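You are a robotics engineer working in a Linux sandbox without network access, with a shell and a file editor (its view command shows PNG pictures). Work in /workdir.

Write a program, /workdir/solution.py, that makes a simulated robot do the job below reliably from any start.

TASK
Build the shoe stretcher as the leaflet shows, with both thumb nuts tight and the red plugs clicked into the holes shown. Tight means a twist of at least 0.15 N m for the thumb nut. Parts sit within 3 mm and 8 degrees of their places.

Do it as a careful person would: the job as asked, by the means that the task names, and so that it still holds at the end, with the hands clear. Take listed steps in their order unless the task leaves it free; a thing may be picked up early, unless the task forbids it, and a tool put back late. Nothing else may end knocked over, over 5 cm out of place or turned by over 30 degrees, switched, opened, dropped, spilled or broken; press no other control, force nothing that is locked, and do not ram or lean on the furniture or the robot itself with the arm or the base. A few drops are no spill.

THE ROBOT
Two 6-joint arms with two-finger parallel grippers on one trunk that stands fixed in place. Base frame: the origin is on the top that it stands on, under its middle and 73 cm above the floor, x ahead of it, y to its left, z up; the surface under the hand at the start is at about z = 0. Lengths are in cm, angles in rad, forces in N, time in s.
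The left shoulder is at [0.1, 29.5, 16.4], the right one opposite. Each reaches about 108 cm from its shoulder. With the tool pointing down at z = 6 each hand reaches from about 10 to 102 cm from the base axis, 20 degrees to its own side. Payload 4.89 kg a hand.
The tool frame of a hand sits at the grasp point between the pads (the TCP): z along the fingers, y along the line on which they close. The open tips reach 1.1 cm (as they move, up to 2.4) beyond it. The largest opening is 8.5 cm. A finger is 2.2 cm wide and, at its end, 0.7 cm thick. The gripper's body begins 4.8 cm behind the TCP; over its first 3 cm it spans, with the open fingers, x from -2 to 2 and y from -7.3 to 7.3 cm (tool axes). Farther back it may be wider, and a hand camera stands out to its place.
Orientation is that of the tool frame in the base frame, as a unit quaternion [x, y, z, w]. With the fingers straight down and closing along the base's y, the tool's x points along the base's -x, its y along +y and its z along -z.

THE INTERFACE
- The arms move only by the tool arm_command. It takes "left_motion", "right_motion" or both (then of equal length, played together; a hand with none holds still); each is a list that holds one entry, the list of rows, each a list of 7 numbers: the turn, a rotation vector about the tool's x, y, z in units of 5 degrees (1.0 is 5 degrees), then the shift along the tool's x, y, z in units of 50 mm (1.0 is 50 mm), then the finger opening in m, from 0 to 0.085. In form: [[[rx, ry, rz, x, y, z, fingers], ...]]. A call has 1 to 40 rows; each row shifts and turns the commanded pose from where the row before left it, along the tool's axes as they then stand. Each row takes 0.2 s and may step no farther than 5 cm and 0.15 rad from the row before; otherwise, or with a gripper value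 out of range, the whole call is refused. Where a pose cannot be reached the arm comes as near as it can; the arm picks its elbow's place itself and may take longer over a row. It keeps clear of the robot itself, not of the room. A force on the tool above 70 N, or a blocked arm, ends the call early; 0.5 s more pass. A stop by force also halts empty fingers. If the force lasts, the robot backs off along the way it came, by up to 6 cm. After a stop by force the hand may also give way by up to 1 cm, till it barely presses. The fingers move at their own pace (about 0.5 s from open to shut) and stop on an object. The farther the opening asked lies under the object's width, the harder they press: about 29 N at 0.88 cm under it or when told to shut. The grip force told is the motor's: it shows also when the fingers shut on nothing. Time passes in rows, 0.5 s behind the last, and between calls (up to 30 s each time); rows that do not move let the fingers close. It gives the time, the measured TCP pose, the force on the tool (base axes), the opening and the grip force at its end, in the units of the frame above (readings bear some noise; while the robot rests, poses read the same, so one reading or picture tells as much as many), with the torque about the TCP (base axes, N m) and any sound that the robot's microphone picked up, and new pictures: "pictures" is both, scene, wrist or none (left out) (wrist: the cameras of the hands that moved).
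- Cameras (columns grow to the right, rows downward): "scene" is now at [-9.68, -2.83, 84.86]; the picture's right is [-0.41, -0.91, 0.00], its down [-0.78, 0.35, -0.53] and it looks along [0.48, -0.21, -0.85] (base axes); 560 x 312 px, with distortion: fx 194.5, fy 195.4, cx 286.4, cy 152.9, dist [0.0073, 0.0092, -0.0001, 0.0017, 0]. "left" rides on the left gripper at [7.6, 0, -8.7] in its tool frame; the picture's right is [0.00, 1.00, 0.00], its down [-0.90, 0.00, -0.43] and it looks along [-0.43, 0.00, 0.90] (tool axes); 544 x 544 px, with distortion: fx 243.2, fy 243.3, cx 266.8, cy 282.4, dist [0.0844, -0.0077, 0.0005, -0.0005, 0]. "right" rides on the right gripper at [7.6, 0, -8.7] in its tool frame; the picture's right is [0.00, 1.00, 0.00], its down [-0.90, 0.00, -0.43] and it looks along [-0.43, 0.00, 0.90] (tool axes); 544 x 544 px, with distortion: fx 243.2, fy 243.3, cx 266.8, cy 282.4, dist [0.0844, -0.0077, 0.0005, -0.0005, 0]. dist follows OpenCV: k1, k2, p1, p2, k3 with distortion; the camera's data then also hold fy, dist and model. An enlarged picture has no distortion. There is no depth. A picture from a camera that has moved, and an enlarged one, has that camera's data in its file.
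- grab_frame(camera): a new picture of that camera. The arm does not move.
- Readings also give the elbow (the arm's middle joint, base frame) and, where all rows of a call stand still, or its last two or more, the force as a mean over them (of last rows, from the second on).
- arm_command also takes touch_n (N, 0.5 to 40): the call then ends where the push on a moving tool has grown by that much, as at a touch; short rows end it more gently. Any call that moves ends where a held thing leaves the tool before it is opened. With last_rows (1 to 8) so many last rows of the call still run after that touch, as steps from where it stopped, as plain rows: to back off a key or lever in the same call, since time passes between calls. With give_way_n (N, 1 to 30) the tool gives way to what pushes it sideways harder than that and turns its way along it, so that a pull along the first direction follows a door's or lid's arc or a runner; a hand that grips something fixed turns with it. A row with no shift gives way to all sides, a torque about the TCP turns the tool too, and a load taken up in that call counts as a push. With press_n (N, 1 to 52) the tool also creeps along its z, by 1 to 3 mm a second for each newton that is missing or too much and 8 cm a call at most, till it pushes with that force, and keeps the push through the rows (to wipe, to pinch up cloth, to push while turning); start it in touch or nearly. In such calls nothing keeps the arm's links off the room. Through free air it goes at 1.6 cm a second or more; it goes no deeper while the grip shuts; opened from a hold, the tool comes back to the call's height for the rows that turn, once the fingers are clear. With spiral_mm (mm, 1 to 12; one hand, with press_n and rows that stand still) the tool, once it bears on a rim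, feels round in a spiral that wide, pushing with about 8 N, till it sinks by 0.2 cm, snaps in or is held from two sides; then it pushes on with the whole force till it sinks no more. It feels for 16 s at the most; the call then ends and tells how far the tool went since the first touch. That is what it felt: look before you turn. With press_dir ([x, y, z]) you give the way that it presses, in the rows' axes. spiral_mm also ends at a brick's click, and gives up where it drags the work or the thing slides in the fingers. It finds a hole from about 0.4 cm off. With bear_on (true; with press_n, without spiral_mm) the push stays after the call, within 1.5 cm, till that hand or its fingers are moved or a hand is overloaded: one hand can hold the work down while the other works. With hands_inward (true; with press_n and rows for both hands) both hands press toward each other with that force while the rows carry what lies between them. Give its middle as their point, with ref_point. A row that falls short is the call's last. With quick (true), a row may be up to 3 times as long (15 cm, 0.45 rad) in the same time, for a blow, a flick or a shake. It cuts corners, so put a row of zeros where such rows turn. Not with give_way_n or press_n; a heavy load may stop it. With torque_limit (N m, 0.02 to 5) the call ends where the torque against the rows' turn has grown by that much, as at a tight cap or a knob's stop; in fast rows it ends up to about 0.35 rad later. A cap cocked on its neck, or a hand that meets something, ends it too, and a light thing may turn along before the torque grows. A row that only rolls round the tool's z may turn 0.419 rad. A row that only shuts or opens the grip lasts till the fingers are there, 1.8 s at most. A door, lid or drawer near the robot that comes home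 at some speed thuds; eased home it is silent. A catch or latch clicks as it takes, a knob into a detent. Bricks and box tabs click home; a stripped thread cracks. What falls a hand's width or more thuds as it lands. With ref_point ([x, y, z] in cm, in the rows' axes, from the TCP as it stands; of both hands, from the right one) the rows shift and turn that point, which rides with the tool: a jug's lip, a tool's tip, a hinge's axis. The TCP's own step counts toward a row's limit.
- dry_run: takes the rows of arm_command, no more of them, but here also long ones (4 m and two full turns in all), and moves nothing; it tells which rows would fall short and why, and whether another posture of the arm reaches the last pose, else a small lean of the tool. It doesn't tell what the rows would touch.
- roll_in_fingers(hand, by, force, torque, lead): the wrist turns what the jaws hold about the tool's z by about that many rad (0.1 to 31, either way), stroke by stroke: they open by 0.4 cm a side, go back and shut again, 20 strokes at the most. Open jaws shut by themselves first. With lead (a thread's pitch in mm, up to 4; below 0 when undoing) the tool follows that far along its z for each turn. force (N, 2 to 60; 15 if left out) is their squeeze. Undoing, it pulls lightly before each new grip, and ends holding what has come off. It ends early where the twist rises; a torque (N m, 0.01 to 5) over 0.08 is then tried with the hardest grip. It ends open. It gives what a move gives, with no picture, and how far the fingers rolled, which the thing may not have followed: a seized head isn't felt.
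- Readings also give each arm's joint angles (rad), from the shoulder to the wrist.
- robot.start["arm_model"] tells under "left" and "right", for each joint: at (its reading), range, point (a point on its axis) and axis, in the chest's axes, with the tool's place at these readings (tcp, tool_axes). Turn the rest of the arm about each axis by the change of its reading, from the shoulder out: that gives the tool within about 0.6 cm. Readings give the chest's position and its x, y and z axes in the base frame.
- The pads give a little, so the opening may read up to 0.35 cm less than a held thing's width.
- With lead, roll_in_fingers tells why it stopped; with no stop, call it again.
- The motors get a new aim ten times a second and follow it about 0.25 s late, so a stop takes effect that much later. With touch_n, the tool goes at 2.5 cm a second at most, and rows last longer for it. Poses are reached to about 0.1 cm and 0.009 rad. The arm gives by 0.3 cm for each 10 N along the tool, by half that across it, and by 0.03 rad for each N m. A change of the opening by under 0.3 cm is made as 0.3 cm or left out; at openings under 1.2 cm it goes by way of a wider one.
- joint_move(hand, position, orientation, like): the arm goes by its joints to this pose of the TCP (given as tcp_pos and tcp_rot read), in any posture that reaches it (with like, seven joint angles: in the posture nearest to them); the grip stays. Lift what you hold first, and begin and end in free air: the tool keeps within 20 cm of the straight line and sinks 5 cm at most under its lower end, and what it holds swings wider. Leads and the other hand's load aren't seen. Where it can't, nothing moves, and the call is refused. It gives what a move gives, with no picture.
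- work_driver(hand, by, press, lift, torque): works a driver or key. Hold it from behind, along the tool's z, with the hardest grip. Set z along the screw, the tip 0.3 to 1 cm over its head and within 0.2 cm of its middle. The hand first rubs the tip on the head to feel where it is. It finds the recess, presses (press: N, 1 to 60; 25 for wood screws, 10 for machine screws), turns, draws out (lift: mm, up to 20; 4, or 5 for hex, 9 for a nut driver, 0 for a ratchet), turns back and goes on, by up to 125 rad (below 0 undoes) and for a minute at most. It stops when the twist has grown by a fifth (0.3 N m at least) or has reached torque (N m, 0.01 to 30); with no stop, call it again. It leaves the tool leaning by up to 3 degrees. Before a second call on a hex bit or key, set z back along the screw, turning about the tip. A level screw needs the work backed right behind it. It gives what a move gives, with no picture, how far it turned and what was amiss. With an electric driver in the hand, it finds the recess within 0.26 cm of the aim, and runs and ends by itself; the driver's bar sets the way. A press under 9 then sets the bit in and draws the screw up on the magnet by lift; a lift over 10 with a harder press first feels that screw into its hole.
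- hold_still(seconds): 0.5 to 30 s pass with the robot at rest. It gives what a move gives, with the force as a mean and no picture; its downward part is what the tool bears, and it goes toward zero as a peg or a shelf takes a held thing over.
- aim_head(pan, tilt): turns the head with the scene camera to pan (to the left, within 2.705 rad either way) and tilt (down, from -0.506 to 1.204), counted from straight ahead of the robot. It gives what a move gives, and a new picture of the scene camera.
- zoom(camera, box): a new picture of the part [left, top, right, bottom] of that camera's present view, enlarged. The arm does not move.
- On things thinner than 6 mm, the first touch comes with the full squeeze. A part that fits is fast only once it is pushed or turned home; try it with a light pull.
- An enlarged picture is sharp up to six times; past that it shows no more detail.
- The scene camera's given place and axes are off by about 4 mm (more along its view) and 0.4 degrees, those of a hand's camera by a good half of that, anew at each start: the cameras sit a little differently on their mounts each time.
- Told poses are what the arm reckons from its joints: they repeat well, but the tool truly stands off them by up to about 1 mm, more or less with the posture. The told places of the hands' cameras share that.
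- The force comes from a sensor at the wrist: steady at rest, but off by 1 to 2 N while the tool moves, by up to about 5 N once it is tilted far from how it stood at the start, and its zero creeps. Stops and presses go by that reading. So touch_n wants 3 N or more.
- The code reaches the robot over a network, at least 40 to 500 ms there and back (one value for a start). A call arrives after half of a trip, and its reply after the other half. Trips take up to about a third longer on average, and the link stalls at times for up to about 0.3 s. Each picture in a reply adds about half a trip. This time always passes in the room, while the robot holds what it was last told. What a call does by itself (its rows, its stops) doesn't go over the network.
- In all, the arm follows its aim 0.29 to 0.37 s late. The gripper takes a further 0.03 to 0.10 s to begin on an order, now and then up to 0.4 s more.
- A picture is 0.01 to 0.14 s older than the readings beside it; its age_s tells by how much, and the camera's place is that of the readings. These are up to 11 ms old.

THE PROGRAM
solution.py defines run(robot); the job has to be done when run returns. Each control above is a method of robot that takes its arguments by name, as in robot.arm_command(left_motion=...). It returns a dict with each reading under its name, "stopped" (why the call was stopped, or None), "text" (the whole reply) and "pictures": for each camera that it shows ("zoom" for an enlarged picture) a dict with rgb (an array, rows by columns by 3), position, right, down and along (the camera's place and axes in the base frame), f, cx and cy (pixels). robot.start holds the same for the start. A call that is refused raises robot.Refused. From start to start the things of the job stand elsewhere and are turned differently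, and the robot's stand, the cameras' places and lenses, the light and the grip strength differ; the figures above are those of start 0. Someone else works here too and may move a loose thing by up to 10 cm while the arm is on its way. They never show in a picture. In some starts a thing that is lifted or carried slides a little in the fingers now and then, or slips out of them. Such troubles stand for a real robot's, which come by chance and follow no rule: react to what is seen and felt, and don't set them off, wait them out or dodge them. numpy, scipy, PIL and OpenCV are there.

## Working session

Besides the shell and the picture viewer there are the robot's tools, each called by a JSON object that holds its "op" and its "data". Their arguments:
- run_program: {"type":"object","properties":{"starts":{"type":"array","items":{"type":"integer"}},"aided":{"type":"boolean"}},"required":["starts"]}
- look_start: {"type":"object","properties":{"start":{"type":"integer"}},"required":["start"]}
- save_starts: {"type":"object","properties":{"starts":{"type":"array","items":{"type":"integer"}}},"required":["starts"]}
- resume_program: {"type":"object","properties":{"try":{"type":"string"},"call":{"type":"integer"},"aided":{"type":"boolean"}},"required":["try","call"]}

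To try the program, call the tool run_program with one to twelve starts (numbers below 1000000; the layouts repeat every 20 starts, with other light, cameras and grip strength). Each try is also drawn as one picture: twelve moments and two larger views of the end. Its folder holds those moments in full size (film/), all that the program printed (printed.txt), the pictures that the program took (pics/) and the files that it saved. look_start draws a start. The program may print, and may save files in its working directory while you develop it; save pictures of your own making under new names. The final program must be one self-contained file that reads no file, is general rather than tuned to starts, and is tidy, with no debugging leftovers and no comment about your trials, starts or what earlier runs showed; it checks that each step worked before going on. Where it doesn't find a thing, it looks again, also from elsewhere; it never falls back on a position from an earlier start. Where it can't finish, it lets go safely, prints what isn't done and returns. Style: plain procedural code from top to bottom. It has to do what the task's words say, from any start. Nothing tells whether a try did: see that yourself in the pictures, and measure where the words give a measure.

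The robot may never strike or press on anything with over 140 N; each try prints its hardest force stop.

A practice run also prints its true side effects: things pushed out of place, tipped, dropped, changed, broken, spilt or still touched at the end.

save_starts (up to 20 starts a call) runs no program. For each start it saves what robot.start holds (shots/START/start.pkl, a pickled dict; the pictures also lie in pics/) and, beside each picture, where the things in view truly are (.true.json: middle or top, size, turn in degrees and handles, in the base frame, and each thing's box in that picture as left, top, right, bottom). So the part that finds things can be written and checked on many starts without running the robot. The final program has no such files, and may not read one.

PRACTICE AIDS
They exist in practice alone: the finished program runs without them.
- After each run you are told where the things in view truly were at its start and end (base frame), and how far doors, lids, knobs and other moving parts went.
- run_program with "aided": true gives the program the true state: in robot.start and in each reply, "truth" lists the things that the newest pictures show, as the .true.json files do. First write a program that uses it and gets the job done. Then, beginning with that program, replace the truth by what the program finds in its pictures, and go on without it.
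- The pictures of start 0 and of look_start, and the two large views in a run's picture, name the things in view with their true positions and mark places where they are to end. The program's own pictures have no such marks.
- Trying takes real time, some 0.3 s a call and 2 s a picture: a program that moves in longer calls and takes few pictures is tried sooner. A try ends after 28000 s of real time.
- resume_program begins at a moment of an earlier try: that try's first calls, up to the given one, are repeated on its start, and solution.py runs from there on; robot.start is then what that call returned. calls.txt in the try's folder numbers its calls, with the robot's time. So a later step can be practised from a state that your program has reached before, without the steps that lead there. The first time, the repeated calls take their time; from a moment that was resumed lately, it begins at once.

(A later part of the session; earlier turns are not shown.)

```bash
cd /workdir && ls && wc -l src/*.py dev/*.py && cat mk.sh && cat src/00*.py src/10*.py src/20*.py
```

```text
__pycache__
dev
mk.sh
pics
runs
shots
solution.py
src
start0
tmp
   194 src/10_geometry.py
   100 src/20_models.py
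   197 src/30_motion.py
   182 src/40_fitting.py
   123 src/50_search.py
   341 src/60_parts.py
   287 src/70_handling.py
   195 src/80_task.py
    53 dev/base.py
    79 dev/debug.py
     9 dev/ed.py
    41 dev/explore1.py
    18 dev/explore2.py
    22 dev/explore3.py
    99 dev/lib1.py
    10 dev/mj.py
    48 dev/models_p.py
    10 dev/mont.py
    88 dev/motion0.py
    28 dev/off.py
     7 dev/quick.py
    13 dev/rep.py
    15 dev/tri.py
    83 dev/vis0.py
  2242 total
#!/bin/bash
# usage: mk.sh [extra files]  -> solution.py
cd /workdir; cat src/*.py "$@" > solution.py; python -m py_compile solution.py && wc -l solution.py
from contextlib import suppress
from functools import cache
from itertools import chain, islice, product
from types import SimpleNamespace as Record

import cv2
import numpy as np
from numpy.linalg import inv, norm
from scipy.optimize import least_squares
from scipy.spatial import ConvexHull
from scipy.spatial.transform import Rotation

# ---------------------------------------------------------------- poses

UP = np.array([0.0, 0.0, 1.0])
DOWN = np.diag([-1.0, 1.0, -1.0])


def turn(vector):
    return Rotation.from_rotvec(vector).as_matrix()


def turn_vector(matrix):
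    return Rotation.from_matrix(matrix).as_rotvec()


def frame(position=(0, 0, 0), rotation=np.eye(3)):
    pose = np.eye(4)
    pose[:3, :3], pose[:3, 3] = rotation, position
    return pose


def flat(position, yaw=0.0):
    return frame(position, turn(UP * yaw))


def nudge(vector):
    """The pose that a six-vector (shift, rotation vector) stands for."""
    return frame(vector[:3], turn(vector[3:]))


def six(pose):
    return np.r_[pose[:3, 3], turn_vector(pose[:3, :3])]


def shifted(pose, shift):
    return frame(pose[:3, 3] + shift, pose[:3, :3])


def above(pose, height):
    return shifted(pose, UP * height)


def at_height(pose, height):
    return above(pose, height - pose[2, 3])


def apply(pose, points):
    return np.asarray(points, float) @ pose[:3, :3].T + pose[:3, 3]


def unit(vectors):
    return vectors / np.maximum(norm(vectors, axis=-1, keepdims=True), 1e-9)


def wrap(angle):
    return (angle + np.pi) % (2 * np.pi) - np.pi


def yaw_of(pose):
    return np.arctan2(pose[1, 0], pose[0, 0])


def swing(a, b):
    """The smallest rotation vector that turns direction a into direction b."""
    axis = np.cross(a, b)
    return unit(axis) * np.arctan2(norm(axis), np.dot(a, b))


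def gap(a, b):
    """Distance and angle between two poses."""
    return norm(a[:3, 3] - b[:3, 3]), norm(turn_vector(a[:3, :3].T @ b[:3, :3]))


# ---------------------------------------------------------------- shapes

BLUE, WOOD, BRASS, GREY, RED, ANY = range(6)


def box(xs, ys, zs):
    return np.array([(x, y, z) for x in xs for y in ys for z in zs], float)


def around(points, margin):
    """The points, each shifted by margin along all axes."""
    points = np.reshape(points, (-1, 1, 3))
    return (points + np.vstack([np.eye(3), -np.eye(3)]) * margin).reshape(-1, 3)


def lathe(profile, centre=(0, 0, 0), along_x=False, sides=20):
    """Points of a round body; profile lists (height, radius)."""
    angles = np.arange(sides) * 2 * np.pi / sides
    points = np.array([(r * np.cos(a), r * np.sin(a), h) for h, r in profile for a in angles])
    return (points[:, [2, 0, 1]] if along_x else points) + centre


def cut(points, normal, level):
    """Points of that part of a convex body which lies beyond a plane."""
    points = points[ConvexHull(points).vertices]
    height = points @ normal - level
    kept, lost = height >= 0, height < 0
    share = height[kept, None] / (height[kept, None] - height[lost])
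    crossings = points[kept, None] + (points[lost] - points[kept, None]) * share[..., None]
    return np.vstack([points[kept], crossings.reshape(-1, 3)])


def depth_in(planes, points):
    return -(points @ planes[:, :3].T + planes[:, 3]).max(axis=-1)


def hull_edges(hull, spacing):
    """Samples of a hull's edges: point, tangent, both face normals and length."""
    samples = []
    for i, corners in enumerate(hull.simplices):
        for k, j in enumerate(hull.neighbors[i]):
            n1, n2 = hull.equations[i, :3], hull.equations[j, :3]
            if j > i and n1 @ n2 < 0.99995:
                a, b = hull.points[np.delete(corners, k)]
                length = norm(b - a)
                count = max(1, round(length / spacing))
                samples += [(*(a + (b - a) * (s + 0.5) / count), *((b - a) / length), *n1, *n2,
                             length / count) for s in range(count)]
    return np.array(samples)


def hull_skin(hull, count):
    """Evenly spread points on a hull, with their normals."""
    corners = hull.points[hull.simplices]
    area = norm(np.cross(corners[:, 1] - corners[:, 0], corners[:, 2] - corners[:, 0]), axis=1)
    chosen = np.searchsorted(np.cumsum(area), (np.arange(count) + 0.5) / count * area.sum())
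    mix = np.random.default_rng(0).dirichlet([1, 1, 1], count)
    return np.einsum("nk,nkd->nd", mix, corners[chosen]), hull.equations[chosen, :3]


def planes_of(points):
    return np.unique(ConvexHull(points).equations.round(5), axis=0)


def shape(solids, holes=(), spacing=0.25):
    """A model made of convex solids (points, shade, weight of its edges) and holes (centre, radius, 1 if on top)."""
    hulls = [ConvexHull(points) for points, _, _ in solids]
    planes = [planes_of(points) for points, _, _ in solids]
    edges, skin = [], []
    for index, (hull, (_, shade, weight)) in enumerate(zip(hulls, solids)):
        rim = hull_edges(hull, spacing)
        spots, normals = hull_skin(hull, int(hull.area * 3) + 8)
        for neighbour in planes[:index] + planes[index + 1:]:
            point, n1, n2 = rim[:, 0:3], rim[:, 6:9], rim[:, 9:12]
            rim = rim[np.maximum(depth_in(neighbour, point + 0.06 * n1 - 0.02 * n2),
                                 depth_in(neighbour, point + 0.06 * n2 - 0.02 * n1)) < 0]
            free = depth_in(neighbour, spots + 0.03 * normals) < 0
            spots, normals = spots[free], normals[free]
        rim[:, 12] *= weight / spacing
        edges.append(rim)
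        skin.append(np.column_stack([spots, normals, np.full(len(spots), shade)]))
    skin = np.vstack(skin)
    for centre, radius, side in holes:
        edges.append([(*(centre + radius * np.array([np.cos(a), np.sin(a), 0])), -np.sin(a), np.cos(a), 0,
                       *UP * side, *UP * side, 2) for a in np.arange(16) * np.pi / 8])
        skin = skin[norm(skin[:, :3] - centre, axis=1) > radius + 0.1]
    edges, corners = np.vstack(edges), np.vstack([hull.points[hull.vertices] for hull in hulls])
    n1, n2, middle = edges[:, 6:9], edges[:, 9:12], (corners.min(0) + corners.max(0)) / 2
    return Record(solids=list(solids), holes=list(holes), planes=planes, corners=corners, middle=middle,
                  radius=norm(corners - middle, axis=1).max(), point=edges[:, 0:3], tangent=edges[:, 3:6],
                  n1=n1, n2=n2, weight=edges[:, 12], sharp=((n1 * n2).sum(1) < 0.8) | (n1 == n2).all(1),
                  skin=skin[:, :3], skin_normal=skin[:, 3:6], shade=skin[:, 6].astype(int))


def obstacle(pieces):
    """A model that only takes up room."""
    return Record(solids=[(points, ANY, 0) for points in pieces], planes=[planes_of(points) for points in pieces],
                  corners=np.vstack(pieces))


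def hidden(points, eye, model, margin=-0.02):
    """Which points the model, grown by margin, hides from the eye (all in the model's frame)."""
    result = np.zeros(len(points), bool)
    for planes in model.planes:
        start = points @ planes[:, :3].T + planes[:, 3] - margin
        rate = planes[:, :3] @ eye + planes[:, 3] - margin - start
        cross = -start / np.where(np.abs(rate) < 1e-9, 1e-9, rate)
        result |= (np.where(rate < 0, cross, 0).max(1).clip(0) < np.where(rate >= 0, cross, 1).min(1).clip(max=1))
    return result


# ---------------------------------------------------------------- the parts (cm)

BOARD_TOP = 1.0
STUD_Y, STUD_TOP = 2.1, 5.9
HEEL_PIN_X, HEEL_PIN_TOP = -9.2, 4.4
TOE_X, BUTT_X = 13.5, -18.3
KNOB = np.array([-16.3, 0, 1.56])
SEAT = 0.38
HUMP, TOE_TOP, PLATE_THICK = 4.2, 2.6, 0.3
PLUG_HOLES = [(5.8, 0.5), (8.4, 0.0), (10.9, -0.6)]
PLUG_PIN = 0.9


def spindle_model():
    """Origin between the studs at foot level, x toward the toe."""
    solids = []
    for side in (1, -1):
        solids += [(lathe([(0.3, 0.29), (5.75, 0.3), (STUD_TOP, 0.2)], (0, side * STUD_Y, 0)), GREY, 1),
                   (lathe([(0.3, 0.3), (0.82, 0.3), (1.07, 0.15)], (7, side * 2, 0)), GREY, 1)]
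    return shape(solids + [
        (lathe([(2.5, 0.35), (4.2, 0.35), (HEEL_PIN_TOP, 0.23)], (HEEL_PIN_X, 0, 0)), GREY, 1),
        (box((-1.36, 1.36), (-3.09, 3.09), (0, 0.3)), GREY, 1),
        (box((6.13, 7.89), (-2.8, 2.8), (0, 0.3)), GREY, 1),
        (box((-7.62, 6.13), (-0.45, 0.45), (0, 0.3)), GREY, 1),
        (box((-10.79, -7.62), (-0.59, 0.59), (0, 2.5)), GREY, 1),
        (box((6.23, 9.17), (-0.39, 0.39), (0.49, 2.27)), BRASS, 1),
        (lathe([(-14.48, 0.36), (6.23, 0.36)], (0, 0, KNOB[2]), True), GREY, 0.3),
        (lathe([(-18.25, 0.94), (-17.56, 1.55), (-15.06, 1.4), (-14.48, 0.5)], (0, 0, KNOB[2]), True), GREY, 0.5)])


def half_model(side):
    """Origin at the foot of the stud hole, x toward the toe; side is 1 for the left half, -1 for the right."""
    def loft(sections):
        points = []
        for x, outer, top in sections:
            wide, tall = min(1, (outer + 1.6) / 2), min(1, top / TOE_TOP)
            points += [(x, side * y, z) for y, z in [
                (-1.6, 0), (-1.6, top - 0.1), (-1.5, top), (outer - 0.55 * wide, top),
                (outer - 0.17 * wide, top - 0.42 * tall), (outer, top - 1.21 * tall), (outer, 0.89 * tall),
                (outer - 0.23 * wide, 0)]]
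        return np.array(points), WOOD, 0.5

    rear = loft([(-2, 1.47, 4), (-1.6, 1.52, HUMP), (2.03, 2.03, HUMP), (4.43, 2.3, TOE_TOP)])
    toe = loft([(4.43, 2.3, TOE_TOP), (6.78, 2.32, TOE_TOP), (9.11, 1.99, TOE_TOP), (11.31, 1.21, TOE_TOP),
                (12.65, 0.32, 2.31), (13.49, -0.69, 1.54)])
    plug_holes = [((x, side * y, TOE_TOP), 0.29, 1) for x, y in PLUG_HOLES]
    return shape([rear, toe], [((0, 0, HUMP), 0.35, 1), *plug_holes])


def heel_model():
    """Origin at the foot of the hole, x toward the flat face."""
    points = list(lathe([(4.1, 0.42)], sides=8))
    for z, r, front in [(0, 2.4, 2.1), (0.42, 2.6, 2.39), (2.22, 2.6, 2.39), (3.32, 2.46, 2.22), (3.9, 2.19, 2.02)]:
        points += [(-0.2 - r * np.sin(a), r * np.cos(a), z) for a in np.linspace(0, np.pi, 13)]
        points += [(x, side * y, z) for x, y in [(front - 0.2, r), (front, r - 0.2)] for side in (1, -1)]
    arch = [cut(np.array(points), *plane) for plane in [(UP, 2.2), ([0, 1, 0], 0.7), ([0, -1, 0], 0.7)]]
    return shape([(piece, WOOD, 0.5) for piece in arch], [((0, 0, 4.1), 0.4, 1)])


def plate_model():
    ends = np.vstack([lathe([(0, 1.4), (PLATE_THICK, 1.4)], (0, side * 1.94, 0)) for side in (1, -1)])
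    return shape([(ends, BRASS, 1)], [((0, side * STUD_Y, PLATE_THICK), 0.37, 1) for side in (1, -1)])


def nut_model():
    """Origin under the hub."""
    disc, hub = lathe([(0.44, 1.16), (1.4, 1.16)], sides=36), lathe([(0, 0.65), (0.44, 0.65)])
    return shape([(disc, GREY, 1), (hub, GREY, 1)], [((0, 0, 1.4), 0.33, 1), ((0, 0, 0), 0.33, -1)])


def plug_model():
    """Origin under the head."""
    return shape([(lathe([(0, 0.85), (0.73, 0.85), (1.12, 0.66), (1.34, 0.31)], sides=28), RED, 1),
                  (lathe([(-PLUG_PIN, 0.25), (0, 0.25)]), RED, 0.2)])


MODELS = {"spindle": spindle_model(), "left half": half_model(1), "right half": half_model(-1), "heel": heel_model(),
          "plate": plate_model(), "nut": nut_model(), "plug": plug_model(),
          "block": shape([(box((-7, 7), (-2.5, 2.5), (0, 1.8)), WOOD, 1)])}
LEAFLET = obstacle([np.array([(x, y, z) for x, z in [(0, 0), (15.3, 26.5), (19.3, 0)] for y in (-21.5, 21.5)])])
DRAWING = np.array([4.0, -15.0, 7.0])


def tip_reach(opening):
    """How far the fingertips stand beyond the TCP."""
    return np.interp(opening, [0, 2, 3.5, 5, 6.5, 8.5], [2.41, 2.44, 2.32, 2.14, 1.82, 1.12])


@cache
def gripper_model(opening, with_camera=False):
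    """Palm, pads and links of a gripper, in the tool frame."""
    tip, inner = tip_reach(opening), opening / 2
    solids = [box((-3.8, 3.8), (-4.5, 4.5), (-16, -7.5)), box((-1.6, 1.6), (-4.5, 4.5), (-7.5, -5.2))]
    for mirror in ([1, 1, 1], [1, -1, 1]):
        solids.append(box((-1.1, 1.1), (inner, inner + 0.72), (tip - 3.8, tip)) * mirror)
        solids.append(np.vstack([box((-0.9, 0.9), (inner + 0.3, inner + 1.3), [tip - 0.8]),
                                 box((-1.4, 1.4), (inner + 0.3, inner + 2.8), [tip - 4.4]),
                                 box((-2, 2), (0.3 + inner / 2, 4.8 + inner / 2), [-5.5])]) * mirror)
    return obstacle(solids + [box((4, 10.5), (-3, 3), (-12, -7))] * with_camera)cat: 'src/00*.py': No such file or directory
```

```bash
cd /workdir && cat src/30*.py src/40*.py
```

```text
# ---------------------------------------------------------------- moving

HANDS = ("left", "right")
SIDE = {"left": 1, "right": -1}
TRAVEL_HEIGHT = 12.3
job = Record()


class Trouble(Exception):
    """A step did not go as planned."""


class Unreachable(Trouble):
    """The hand that was asked cannot get there."""


def other(hand):
    return HANDS[hand == "left"]


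def tool(hand):
    return frame(job.reading[hand + "_tcp_pos"], Rotation.from_quat(job.reading[hand + "_tcp_rot"]).as_matrix())


def width(hand):
    return job.reading[hand + "_grip_width"]


def pointing_down(position, yaw=0.0, pitch=0.0):
    """A tool pose; at yaw 0 the camera is on the robot's side, and pitch swings the fingers away from it."""
    return frame(position, turn(UP * yaw) @ turn([0, -pitch, 0]) @ DOWN)


def easy_yaw(hand, position):
    """The tool yaw at which the wrist stands in the middle of its range."""
    offset = np.asarray(position)[:2] - job.arm_base[hand]
    return np.arctan2(offset[1], offset[0]) + SIDE[hand] * np.arcsin(min(1, 13.4 / norm(offset)))


def lean_and_yaw(hand, pose):
    """A tool pose's lean from the vertical, and its yaw counted from the easy one."""
    lean = swing(UP, -pose[:3, 2])
    return lean, wrap(yaw_of(turn(-lean) @ pose[:3, :3] @ DOWN) - easy_yaw(hand, pose[:3, 3]))


def path(hand, goals, step, twist=0.135):
    """Tool poses in even steps through the goals, turning the way that the wrist allows."""
    poses = [tool(hand)]
    for goal in goals:
        start = poses[-1]
        (lean, yaw), (end_lean, end_yaw) = lean_and_yaw(hand, start), lean_and_yaw(hand, goal)
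        yaw += easy_yaw(hand, start[:3, 3])
        end_yaw += easy_yaw(hand, goal[:3, 3])
        if gap(start, goal)[0] < 15 and gap(start, goal)[1] < 0.2:
            end_yaw = yaw + wrap(end_yaw - yaw)
        count = int(max(gap(start, goal)[0] / step, np.hypot(norm(end_lean - lean), end_yaw - yaw) / twist)) + 1
        poses += [frame(start[:3, 3] + (goal[:3, 3] - start[:3, 3]) * share,
                        turn(lean + (end_lean - lean) * share) @ turn(UP * (yaw + (end_yaw - yaw) * share)) @ DOWN)
                  for share in np.arange(1, count + 1) / count]
    return poses


def rows_along(hand, poses):
    steps = [six(inv(a) @ b) for a, b in zip(poses, poses[1:])]
    return [[*map(float, step[3:] / np.radians(5)), *map(float, step[:3] / 5), float(job.opening[hand]) / 100]
            for step in steps]


def command(hand, rows, **options):
    """Plays rows on one arm; returns why it was stopped, if it was."""
    for first in range(0, len(rows), 40):
        job.reading = job.robot.arm_command(**{hand + "_motion": [rows[first:first + 40]]}, **options)
        job.clicked |= "snap" in job.reading["text"]
        if job.reading["stopped"]:
            break
    check_loads()
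    return job.reading["stopped"]


def still_rows(hand, count):
    return rows_along(hand, [np.eye(4)] * (count + 1))


def move(hand, *goals, step=4.0, **options):
    return command(hand, rows_along(hand, path(hand, goals, step)) + still_rows(hand, 2), **options)


def settle(hand, goal, step=4.0, within=0.11):
    """Moves to a pose in free air and corrects what the arm is off by."""
    for _ in range(3):
        if move(hand, goal, step=step):
            raise Trouble(f"the {hand} arm was stopped: {job.reading['stopped']}")
        distance, angle = gap(tool(hand), goal)
        if distance < within and angle < within / 11:
            return
    if distance > 0.3 + within or angle > 0.05:
        raise Trouble(f"the {hand} arm falls short")


def creep(hand, shift):
    """Shifts the tool across its axis by less than the arm's smallest step: slightly turned out, straight back."""
    x, y, _ = shift @ tool(hand)[:3, :3]
    angle = min(np.hypot(x, y) / 0.8, 0.14)
    out, turned = frame(0.8 * unit(np.array([y, -x, 0]))), flat([0, 0, 0], angle)
    aside = turned @ out @ inv(turned)
    command(hand, rows_along(hand, [np.eye(4), turned, turned @ out, aside, aside @ inv(out)]) + still_rows(hand, 3))


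def slide(hand, shift, step, **options):
    """Moves the tool along a straight line from where it is."""
    count = int(norm(shift) / step - 1e-6) + 1
    poses = [shifted(tool(hand), shift * k / count) for k in range(count + 1)]
    return command(hand, rows_along(hand, poses) + still_rows(hand, 2), **options)


def set_fingers(hand, opening):
    job.opening[hand] = float(np.clip(opening, 0, 8.5))
    command(hand, still_rows(hand, 1))


def lift(hand):
    if tool(hand)[2, 3] < TRAVEL_HEIGHT - 0.5:
        slide(hand, UP * (TRAVEL_HEIGHT - tool(hand)[2, 3]), 1.5)


def sink(hand, depth):
    """Lowers the tool by up to depth, until something holds it up for good."""
    goal = tool(hand)[2, 3] - depth
    while (start := tool(hand)[2, 3]) > goal + 0.05:
        if not slide(hand, UP * (goal - start), 0.15, touch_n=4) or start - tool(hand)[2, 3] < 0.3:
            return


def route(start, goal):
    """Way points up, across and down."""
    if norm(start[:2, 3] - goal[:2, 3]) < 1.5 and gap(start, goal)[1] < 0.2:
        return [goal]
    return [at_height(start, max(TRAVEL_HEIGHT, start[2, 3])), at_height(goal, max(TRAVEL_HEIGHT, goal[2, 3])), goal]


def travel(hand, goal):
    if move(hand, *route(tool(hand), goal), step=2.5 if job.load[hand] else 4.0):
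        raise Trouble(f"the {hand} arm was stopped: {job.reading['stopped']}")
    if gap(tool(hand), goal)[0] > 0.4:
        settle(hand, goal, within=0.4)


def lower(hand, goal):
    """Travels to a pose among the things, feeling its way on the last stretch."""
    travel(hand, at_height(goal, max(TRAVEL_HEIGHT, goal[2, 3])))
    if move(hand, goal, step=0.5, touch_n=8):
        raise Trouble(f"the {hand} hand met something on its way down")


def rest_pose(hand):
    return pointing_down([38, SIDE[hand] * 52, 28])


def park(hand):
    if gap(tool(hand), rest_pose(hand))[0] > 3:
        travel(hand, rest_pose(hand))


def arm_outline(hand, pose, opening):
    """Outer points of the gripper, the camera and, with a margin, the wrist."""
    wrist = apply(pose, [0, 0, -24])
    outward = turn(UP * easy_yaw(hand, wrist))[:, 1]
    bend = wrist - 10 * unit(np.cross(pose[:3, 2], outward))
    return np.vstack([apply(pose, gripper_model(opening, True).corners),
                      around([wrist, bend, bend + 13 * SIDE[hand] * outward], 9)])


def floor_gap(points, rim=1.0):
    """How high the points stay over the table and the board, whose blue top is taken with a rim that wide."""
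    on_board = (np.abs(apply(inv(job.board), points)[:, :2]) < job.board_size + rim).all(1)
    return (points[:, 2] - BOARD_TOP * on_board).min()


def keeps_clear(hand, pose):
    """Whether the hand at that pose stays off the leaflet and the table."""
    points = arm_outline(hand, pose, 5.0)
    return floor_gap(points) > -0.5 and depth_in(LEAFLET.planes[0], apply(inv(job.leaflet), points)).max() < -1.5


def can_reach(hand, *poses):
    """Whether the hand can travel to the poses, one after the other."""
    goals, start = [], tool(hand)
    for pose in poses:
        goals += route(start, pose)
        start = pose
    if any(abs(lean_and_yaw(hand, pose)[1]) > 2.9 for pose in poses):
        return False
    if not all(keeps_clear(hand, pose) for pose in path(hand, goals, 8, 0.4)[1:]):
        return False
    rows = rows_along(hand, path(hand, goals, 60, 1.0))
    return "fall short" not in job.robot.dry_run(**{hand + "_motion": [rows]})["text"]

# ---------------------------------------------------------------- fitting models to pictures

# The logarithms of red against blue, and of green against both, for BLUE, WOOD, BRASS, GREY and RED.
SHADES = np.array([(-0.5, 0.02), (0.55, 0.07), (1.0, 0.3), (0.0, 0.01), (1.0, -0.3)], np.float32)


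def told_camera(picture):
    axes = np.column_stack([picture["right"], picture["down"], picture["along"]])
    return frame(picture["position"], Rotation.from_matrix(axes).as_matrix())


def camera(view):
    return view.told @ job.camera_error[view.hand]


def project(view, points):
    seen = apply(inv(camera(view)), points)
    return seen[..., :2] / np.maximum(seen[..., 2:], 0.1) * view.f + view.centre


def sample(image, pixels):
    grid = np.asarray(pixels, np.float32).reshape(len(pixels), -1, 2)
    values = cv2.remap(image, grid[..., 0], grid[..., 1], cv2.INTER_LINEAR, borderMode=cv2.BORDER_REPLICATE)
    return values.reshape(np.shape(pixels)[:-1] + image.shape[2:])


def photograph(hand, points=None):
    """An enlarged picture from a hand's camera that takes in the points, or all that it sees."""
    lens = job.robot.start["pictures"][hand]
    size = np.array(lens["rgb"].shape[1::-1])
    middle, half = size / 2, size.min() / 2
    if points is not None:
        seen = apply(inv(tool(hand) @ job.mount[hand]), points)
        rays = seen[:, :2] / np.maximum(seen[:, 2:], 1)
        stretch = 1 + lens["dist"][0] * np.minimum((rays ** 2).sum(1, keepdims=True), 2)
        pixels = np.clip(rays * stretch * lens["f"] + [lens["cx"], lens["cy"]], 0, size)
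        half = np.clip(np.ptp(pixels, axis=0).max() / 2, 46, half)
        middle = np.clip((pixels.min(0) + pixels.max(0)) / 2, half, size - half)
    picture = job.robot.zoom(camera=hand, box=[int(v) for v in (*(middle - half), *(middle + half))])["pictures"]["zoom"]
    return make_view(hand, picture, tool(hand), width(hand))


def make_view(hand, picture, tool_pose, opening):
    """A picture with its camera, the gripper in front of it and how well each pixel agrees with each shade.

    The first picture of each camera tells its colour cast, from the blue board.
    """
    rgb = picture["rgb"].astype(np.float32)
    red, green, blue = np.log(cv2.GaussianBlur(rgb, (0, 0), 0.7) + 4).transpose(2, 0, 1)
    if hand not in job.cast:
        warmth = cv2.blur(red - blue, (7, 7))
        job.cast[hand] = np.median(warmth[warmth < np.percentile(warmth, 4) + 0.12]) - SHADES[BLUE, 0]
    warmth, greenness = red - blue - job.cast[hand], green - (red + blue) / 2
    distance = np.array([((warmth - w) / 0.3) ** 2 + ((greenness - g) / 0.13) ** 2 for w, g in SHADES])
    likeness = np.exp(distance.min(0) - distance)
    return Record(hand=hand, told=told_camera(picture), tool=tool_pose, gripper=gripper_model(opening),
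                  f=picture["f"], centre=np.array([picture["cx"], picture["cy"]]), light=(red + green + blue) / 3,
                  soft=cv2.GaussianBlur(np.sqrt(rgb), (0, 0), 0.9), shades=np.float32(likeness / likeness.sum(0)))


def facing(hand, target, distance, yaw=0.0, slant=0.0, pitch=0.0):
    """The tool pose at which the camera sees the target from that far, along a line slanted from the vertical."""
    pose = pointing_down([0, 0, 0], yaw, pitch)
    sight = turn(UP * yaw) @ [np.sin(slant), 0, -np.cos(slant)]
    return shifted(pose, target - distance * sight - apply(pose, job.mount[hand][:3, 3]))


def in_sight(view, points, blockers=()):
    """Which points lie in the picture and are hidden neither by the gripper nor by the blockers (model, pose)."""
    pixels, eye = project(view, points), camera(view)[:3, 3]
    clear = ((pixels > 6) & (pixels < np.array(view.light.shape[::-1]) - 7)).all(1)
    points = points + 0.3 * unit(eye - points)
    for model, pose in [(view.gripper, view.tool), *blockers]:
        back = inv(pose)
        clear[clear] = ~hidden(apply(back, points[clear]), apply(back, eye), model, 0.08)
    return clear


def visible_edges(view, model, pose, blockers):
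    eye = apply(inv(pose), camera(view)[:3, 3])
    first, second = ((eye - model.point) * model.n1).sum(1), ((eye - model.point) * model.n2).sum(1)
    chosen = np.flatnonzero((first * second < 0) | (model.sharp & (first > 0) & (second > 0)))
    chosen = chosen[~hidden(model.point[chosen], eye, model)]
    return chosen[in_sight(view, apply(pose, model.point[chosen]), blockers)]


def scan_edges(view, model, pose, chosen, reach, pivot):
    """The picture's contrast along a line across each chosen edge, and how the edge moves with the pose."""
    eye = camera(view)
    points = apply(pose, model.point[chosen])
    pixels = project(view, points)
    pixel = (points - eye[:3, 3]) @ eye[:3, 2] / view.f
    along = project(view, points + 0.01 * model.tangent[chosen] @ pose[:3, :3].T) - pixels
    weight = model.weight[chosen] * norm(along, axis=1) * pixel / 0.01
    along = unit(along)
    across = along[:, ::-1] * [1, -1]
    span = int(np.clip(reach / np.median(pixel), 3, 60))
    steps = np.arange(-span - 1, span + 2)
    profile = sum(sample(view.soft, (pixels + along * k)[:, None] + across[:, None] * steps[:, None])
                  for k in (-1.5, 0, 1.5)) / 3
    direction = across @ eye[:3, :2].T - (across * (pixels - view.centre)).sum(1, keepdims=True) / view.f * eye[:3, 2]
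    direction = direction @ pivot[:3, :3]
    return Record(contrast=norm(profile[:, 2:] - profile[:, :-2], axis=2), span=span, pixel=pixel, weight=weight,
                  slopes=np.hstack([direction, np.cross(apply(inv(pivot), points), direction)]))


def best_guess(scans, limits):
    """Of many small changes of the pose, the one that puts the edges on most contrast."""
    changes = np.vstack([np.zeros(6), np.random.default_rng(0).normal(size=(1500, 6)) * limits / 2])
    score = 0
    for scan in scans:
        contrast = cv2.GaussianBlur(scan.contrast.clip(max=1.2), (0, 1), max(0.5, 0.04 / np.median(scan.pixel)))
        steps = (changes @ scan.slopes.T / scan.pixel).round().astype(int).clip(-scan.span, scan.span)
        score += contrast[np.arange(len(contrast)), steps + scan.span] @ scan.weight
    return changes[score.argmax()]


def nearest_edges(scan):
    """How far each edge lies from the likeliest peak of contrast, and how far that peak is to be trusted."""
    before, here, after = scan.contrast[:, :-2], scan.contrast[:, 1:-1], scan.contrast[:, 2:]
    steps, peaks = np.arange(1 - scan.span, scan.span), (here >= before) & (here >= after)
    best = np.arange(len(here)), (np.sqrt(here) * peaks * np.exp(-(steps / scan.span) ** 2)).argmax(1)
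    before, here, after = before[best], here[best], after[best]
    between = np.clip((before - after) / np.minimum(2 * (before + after) - 4 * here, -1e-6), -0.5, 0.5)
    return (steps[best[1]] + between) * scan.pixel, np.clip(here - 0.3, 0, 1) * peaks[best]


def least_change(scans, reach, firmness, pull):
    """The change of the pose that lays the edges on their peaks, and the share of them that it brings there."""
    offset, trust = np.hstack([nearest_edges(scan) for scan in scans])
    slopes, weight, pixel = map(np.concatenate, zip(*((scan.slopes, scan.weight, scan.pixel) for scan in scans)))
    change = np.zeros(6)
    for _ in range(5):
        vote = weight * trust / (0.06 * (1 + ((offset - slopes @ change) / (0.35 * reach + 0.2 * pixel)) ** 2)) ** 2
        change = np.linalg.solve(slopes.T @ (slopes * vote[:, None]) + np.diag(firmness),
                                 slopes.T @ (vote * offset) + firmness * pull)
    match = np.exp(-((offset - slopes @ change) / (0.05 + 0.5 * pixel)) ** 2)
    return change, (weight * trust * match).sum() / max(weight.sum(), 10)


def fit(model, expected, views, spread, blockers=(), reach=0.6, pivot=None):
    """Moves a pose, by about reach at most, until the model's edges lie on those of the pictures.

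    spread tells how far it is likely to be from the expected pose, along and about the pivot's axes.
    Returns the pose and the share of its visible edges that were found in place.
    """
    pivot = flat(apply(expected, model.middle), yaw_of(expected)) if pivot is None else pivot
    pose, spread, corners = expected, np.array(spread, float), apply(inv(pivot) @ expected, model.corners)
    levers = np.r_[1, 1, 1, [norm(np.delete(corners, axis, 1), axis=1).max() / 0.7 for axis in range(3)]]
    stages = [(True, radius) for radius in (reach, reach / 2.5) if radius > 0.2]
    for coarse, radius in stages + [(False, min(reach, radius)) for radius in (0.25, 0.15, 0.1)]:
        chosen = [(view, visible_edges(view, model, pose, blockers)) for view in views]
        scans = [scan_edges(view, model, pose, edges, radius * (1.3 if coarse else 1), pivot)
                 for view, edges in chosen if len(edges) > 5]
        if not scans:
            return pose, 0.0
        if coarse:
            change = best_guess(scans, np.minimum(2 * spread, radius / levers))
        else:
            change, share = least_change(scans, radius, spread ** -2, six(inv(pivot) @ expected @ inv(pose) @ pivot))
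        pose = pivot @ nudge(change) @ inv(pivot) @ pose
    return pose, share


def calibrate(hand, sightings):
    """Finds how the camera really sits on the hand from (view, pose) sightings of one thing at rest."""
    start = sightings[0][1]

    def misfit(unknowns):
        error, true = nudge(unknowns[:6]), start @ nudge(unknowns[6:])
        terms = [unknowns[:6] / [0.3, 0.3, 0.3, 0.004, 0.004, 0.004], [(true[2, 3] - BOARD_TOP) / 0.08]]
        for view, pose in sightings:
            pose = view.told @ error @ inv(camera(view)) @ pose
            off = apply(pose, [0, 0, 3]) - apply(true, [0, 0, 3])
            sight = unit(pose[:3, 3] - view.told[:3, 3])
            terms += [(off - 0.5 * sight * (off @ sight)) / 0.04, six(inv(true) @ pose)[3:] / 0.005]
        return np.concatenate(terms)

    result = least_squares(misfit, np.zeros(12), loss="soft_l1", f_scale=2)
    job.camera_error[hand] = nudge(result.x[:6])
    return start @ nudge(result.x[6:]), np.abs(result.fun).max()
```

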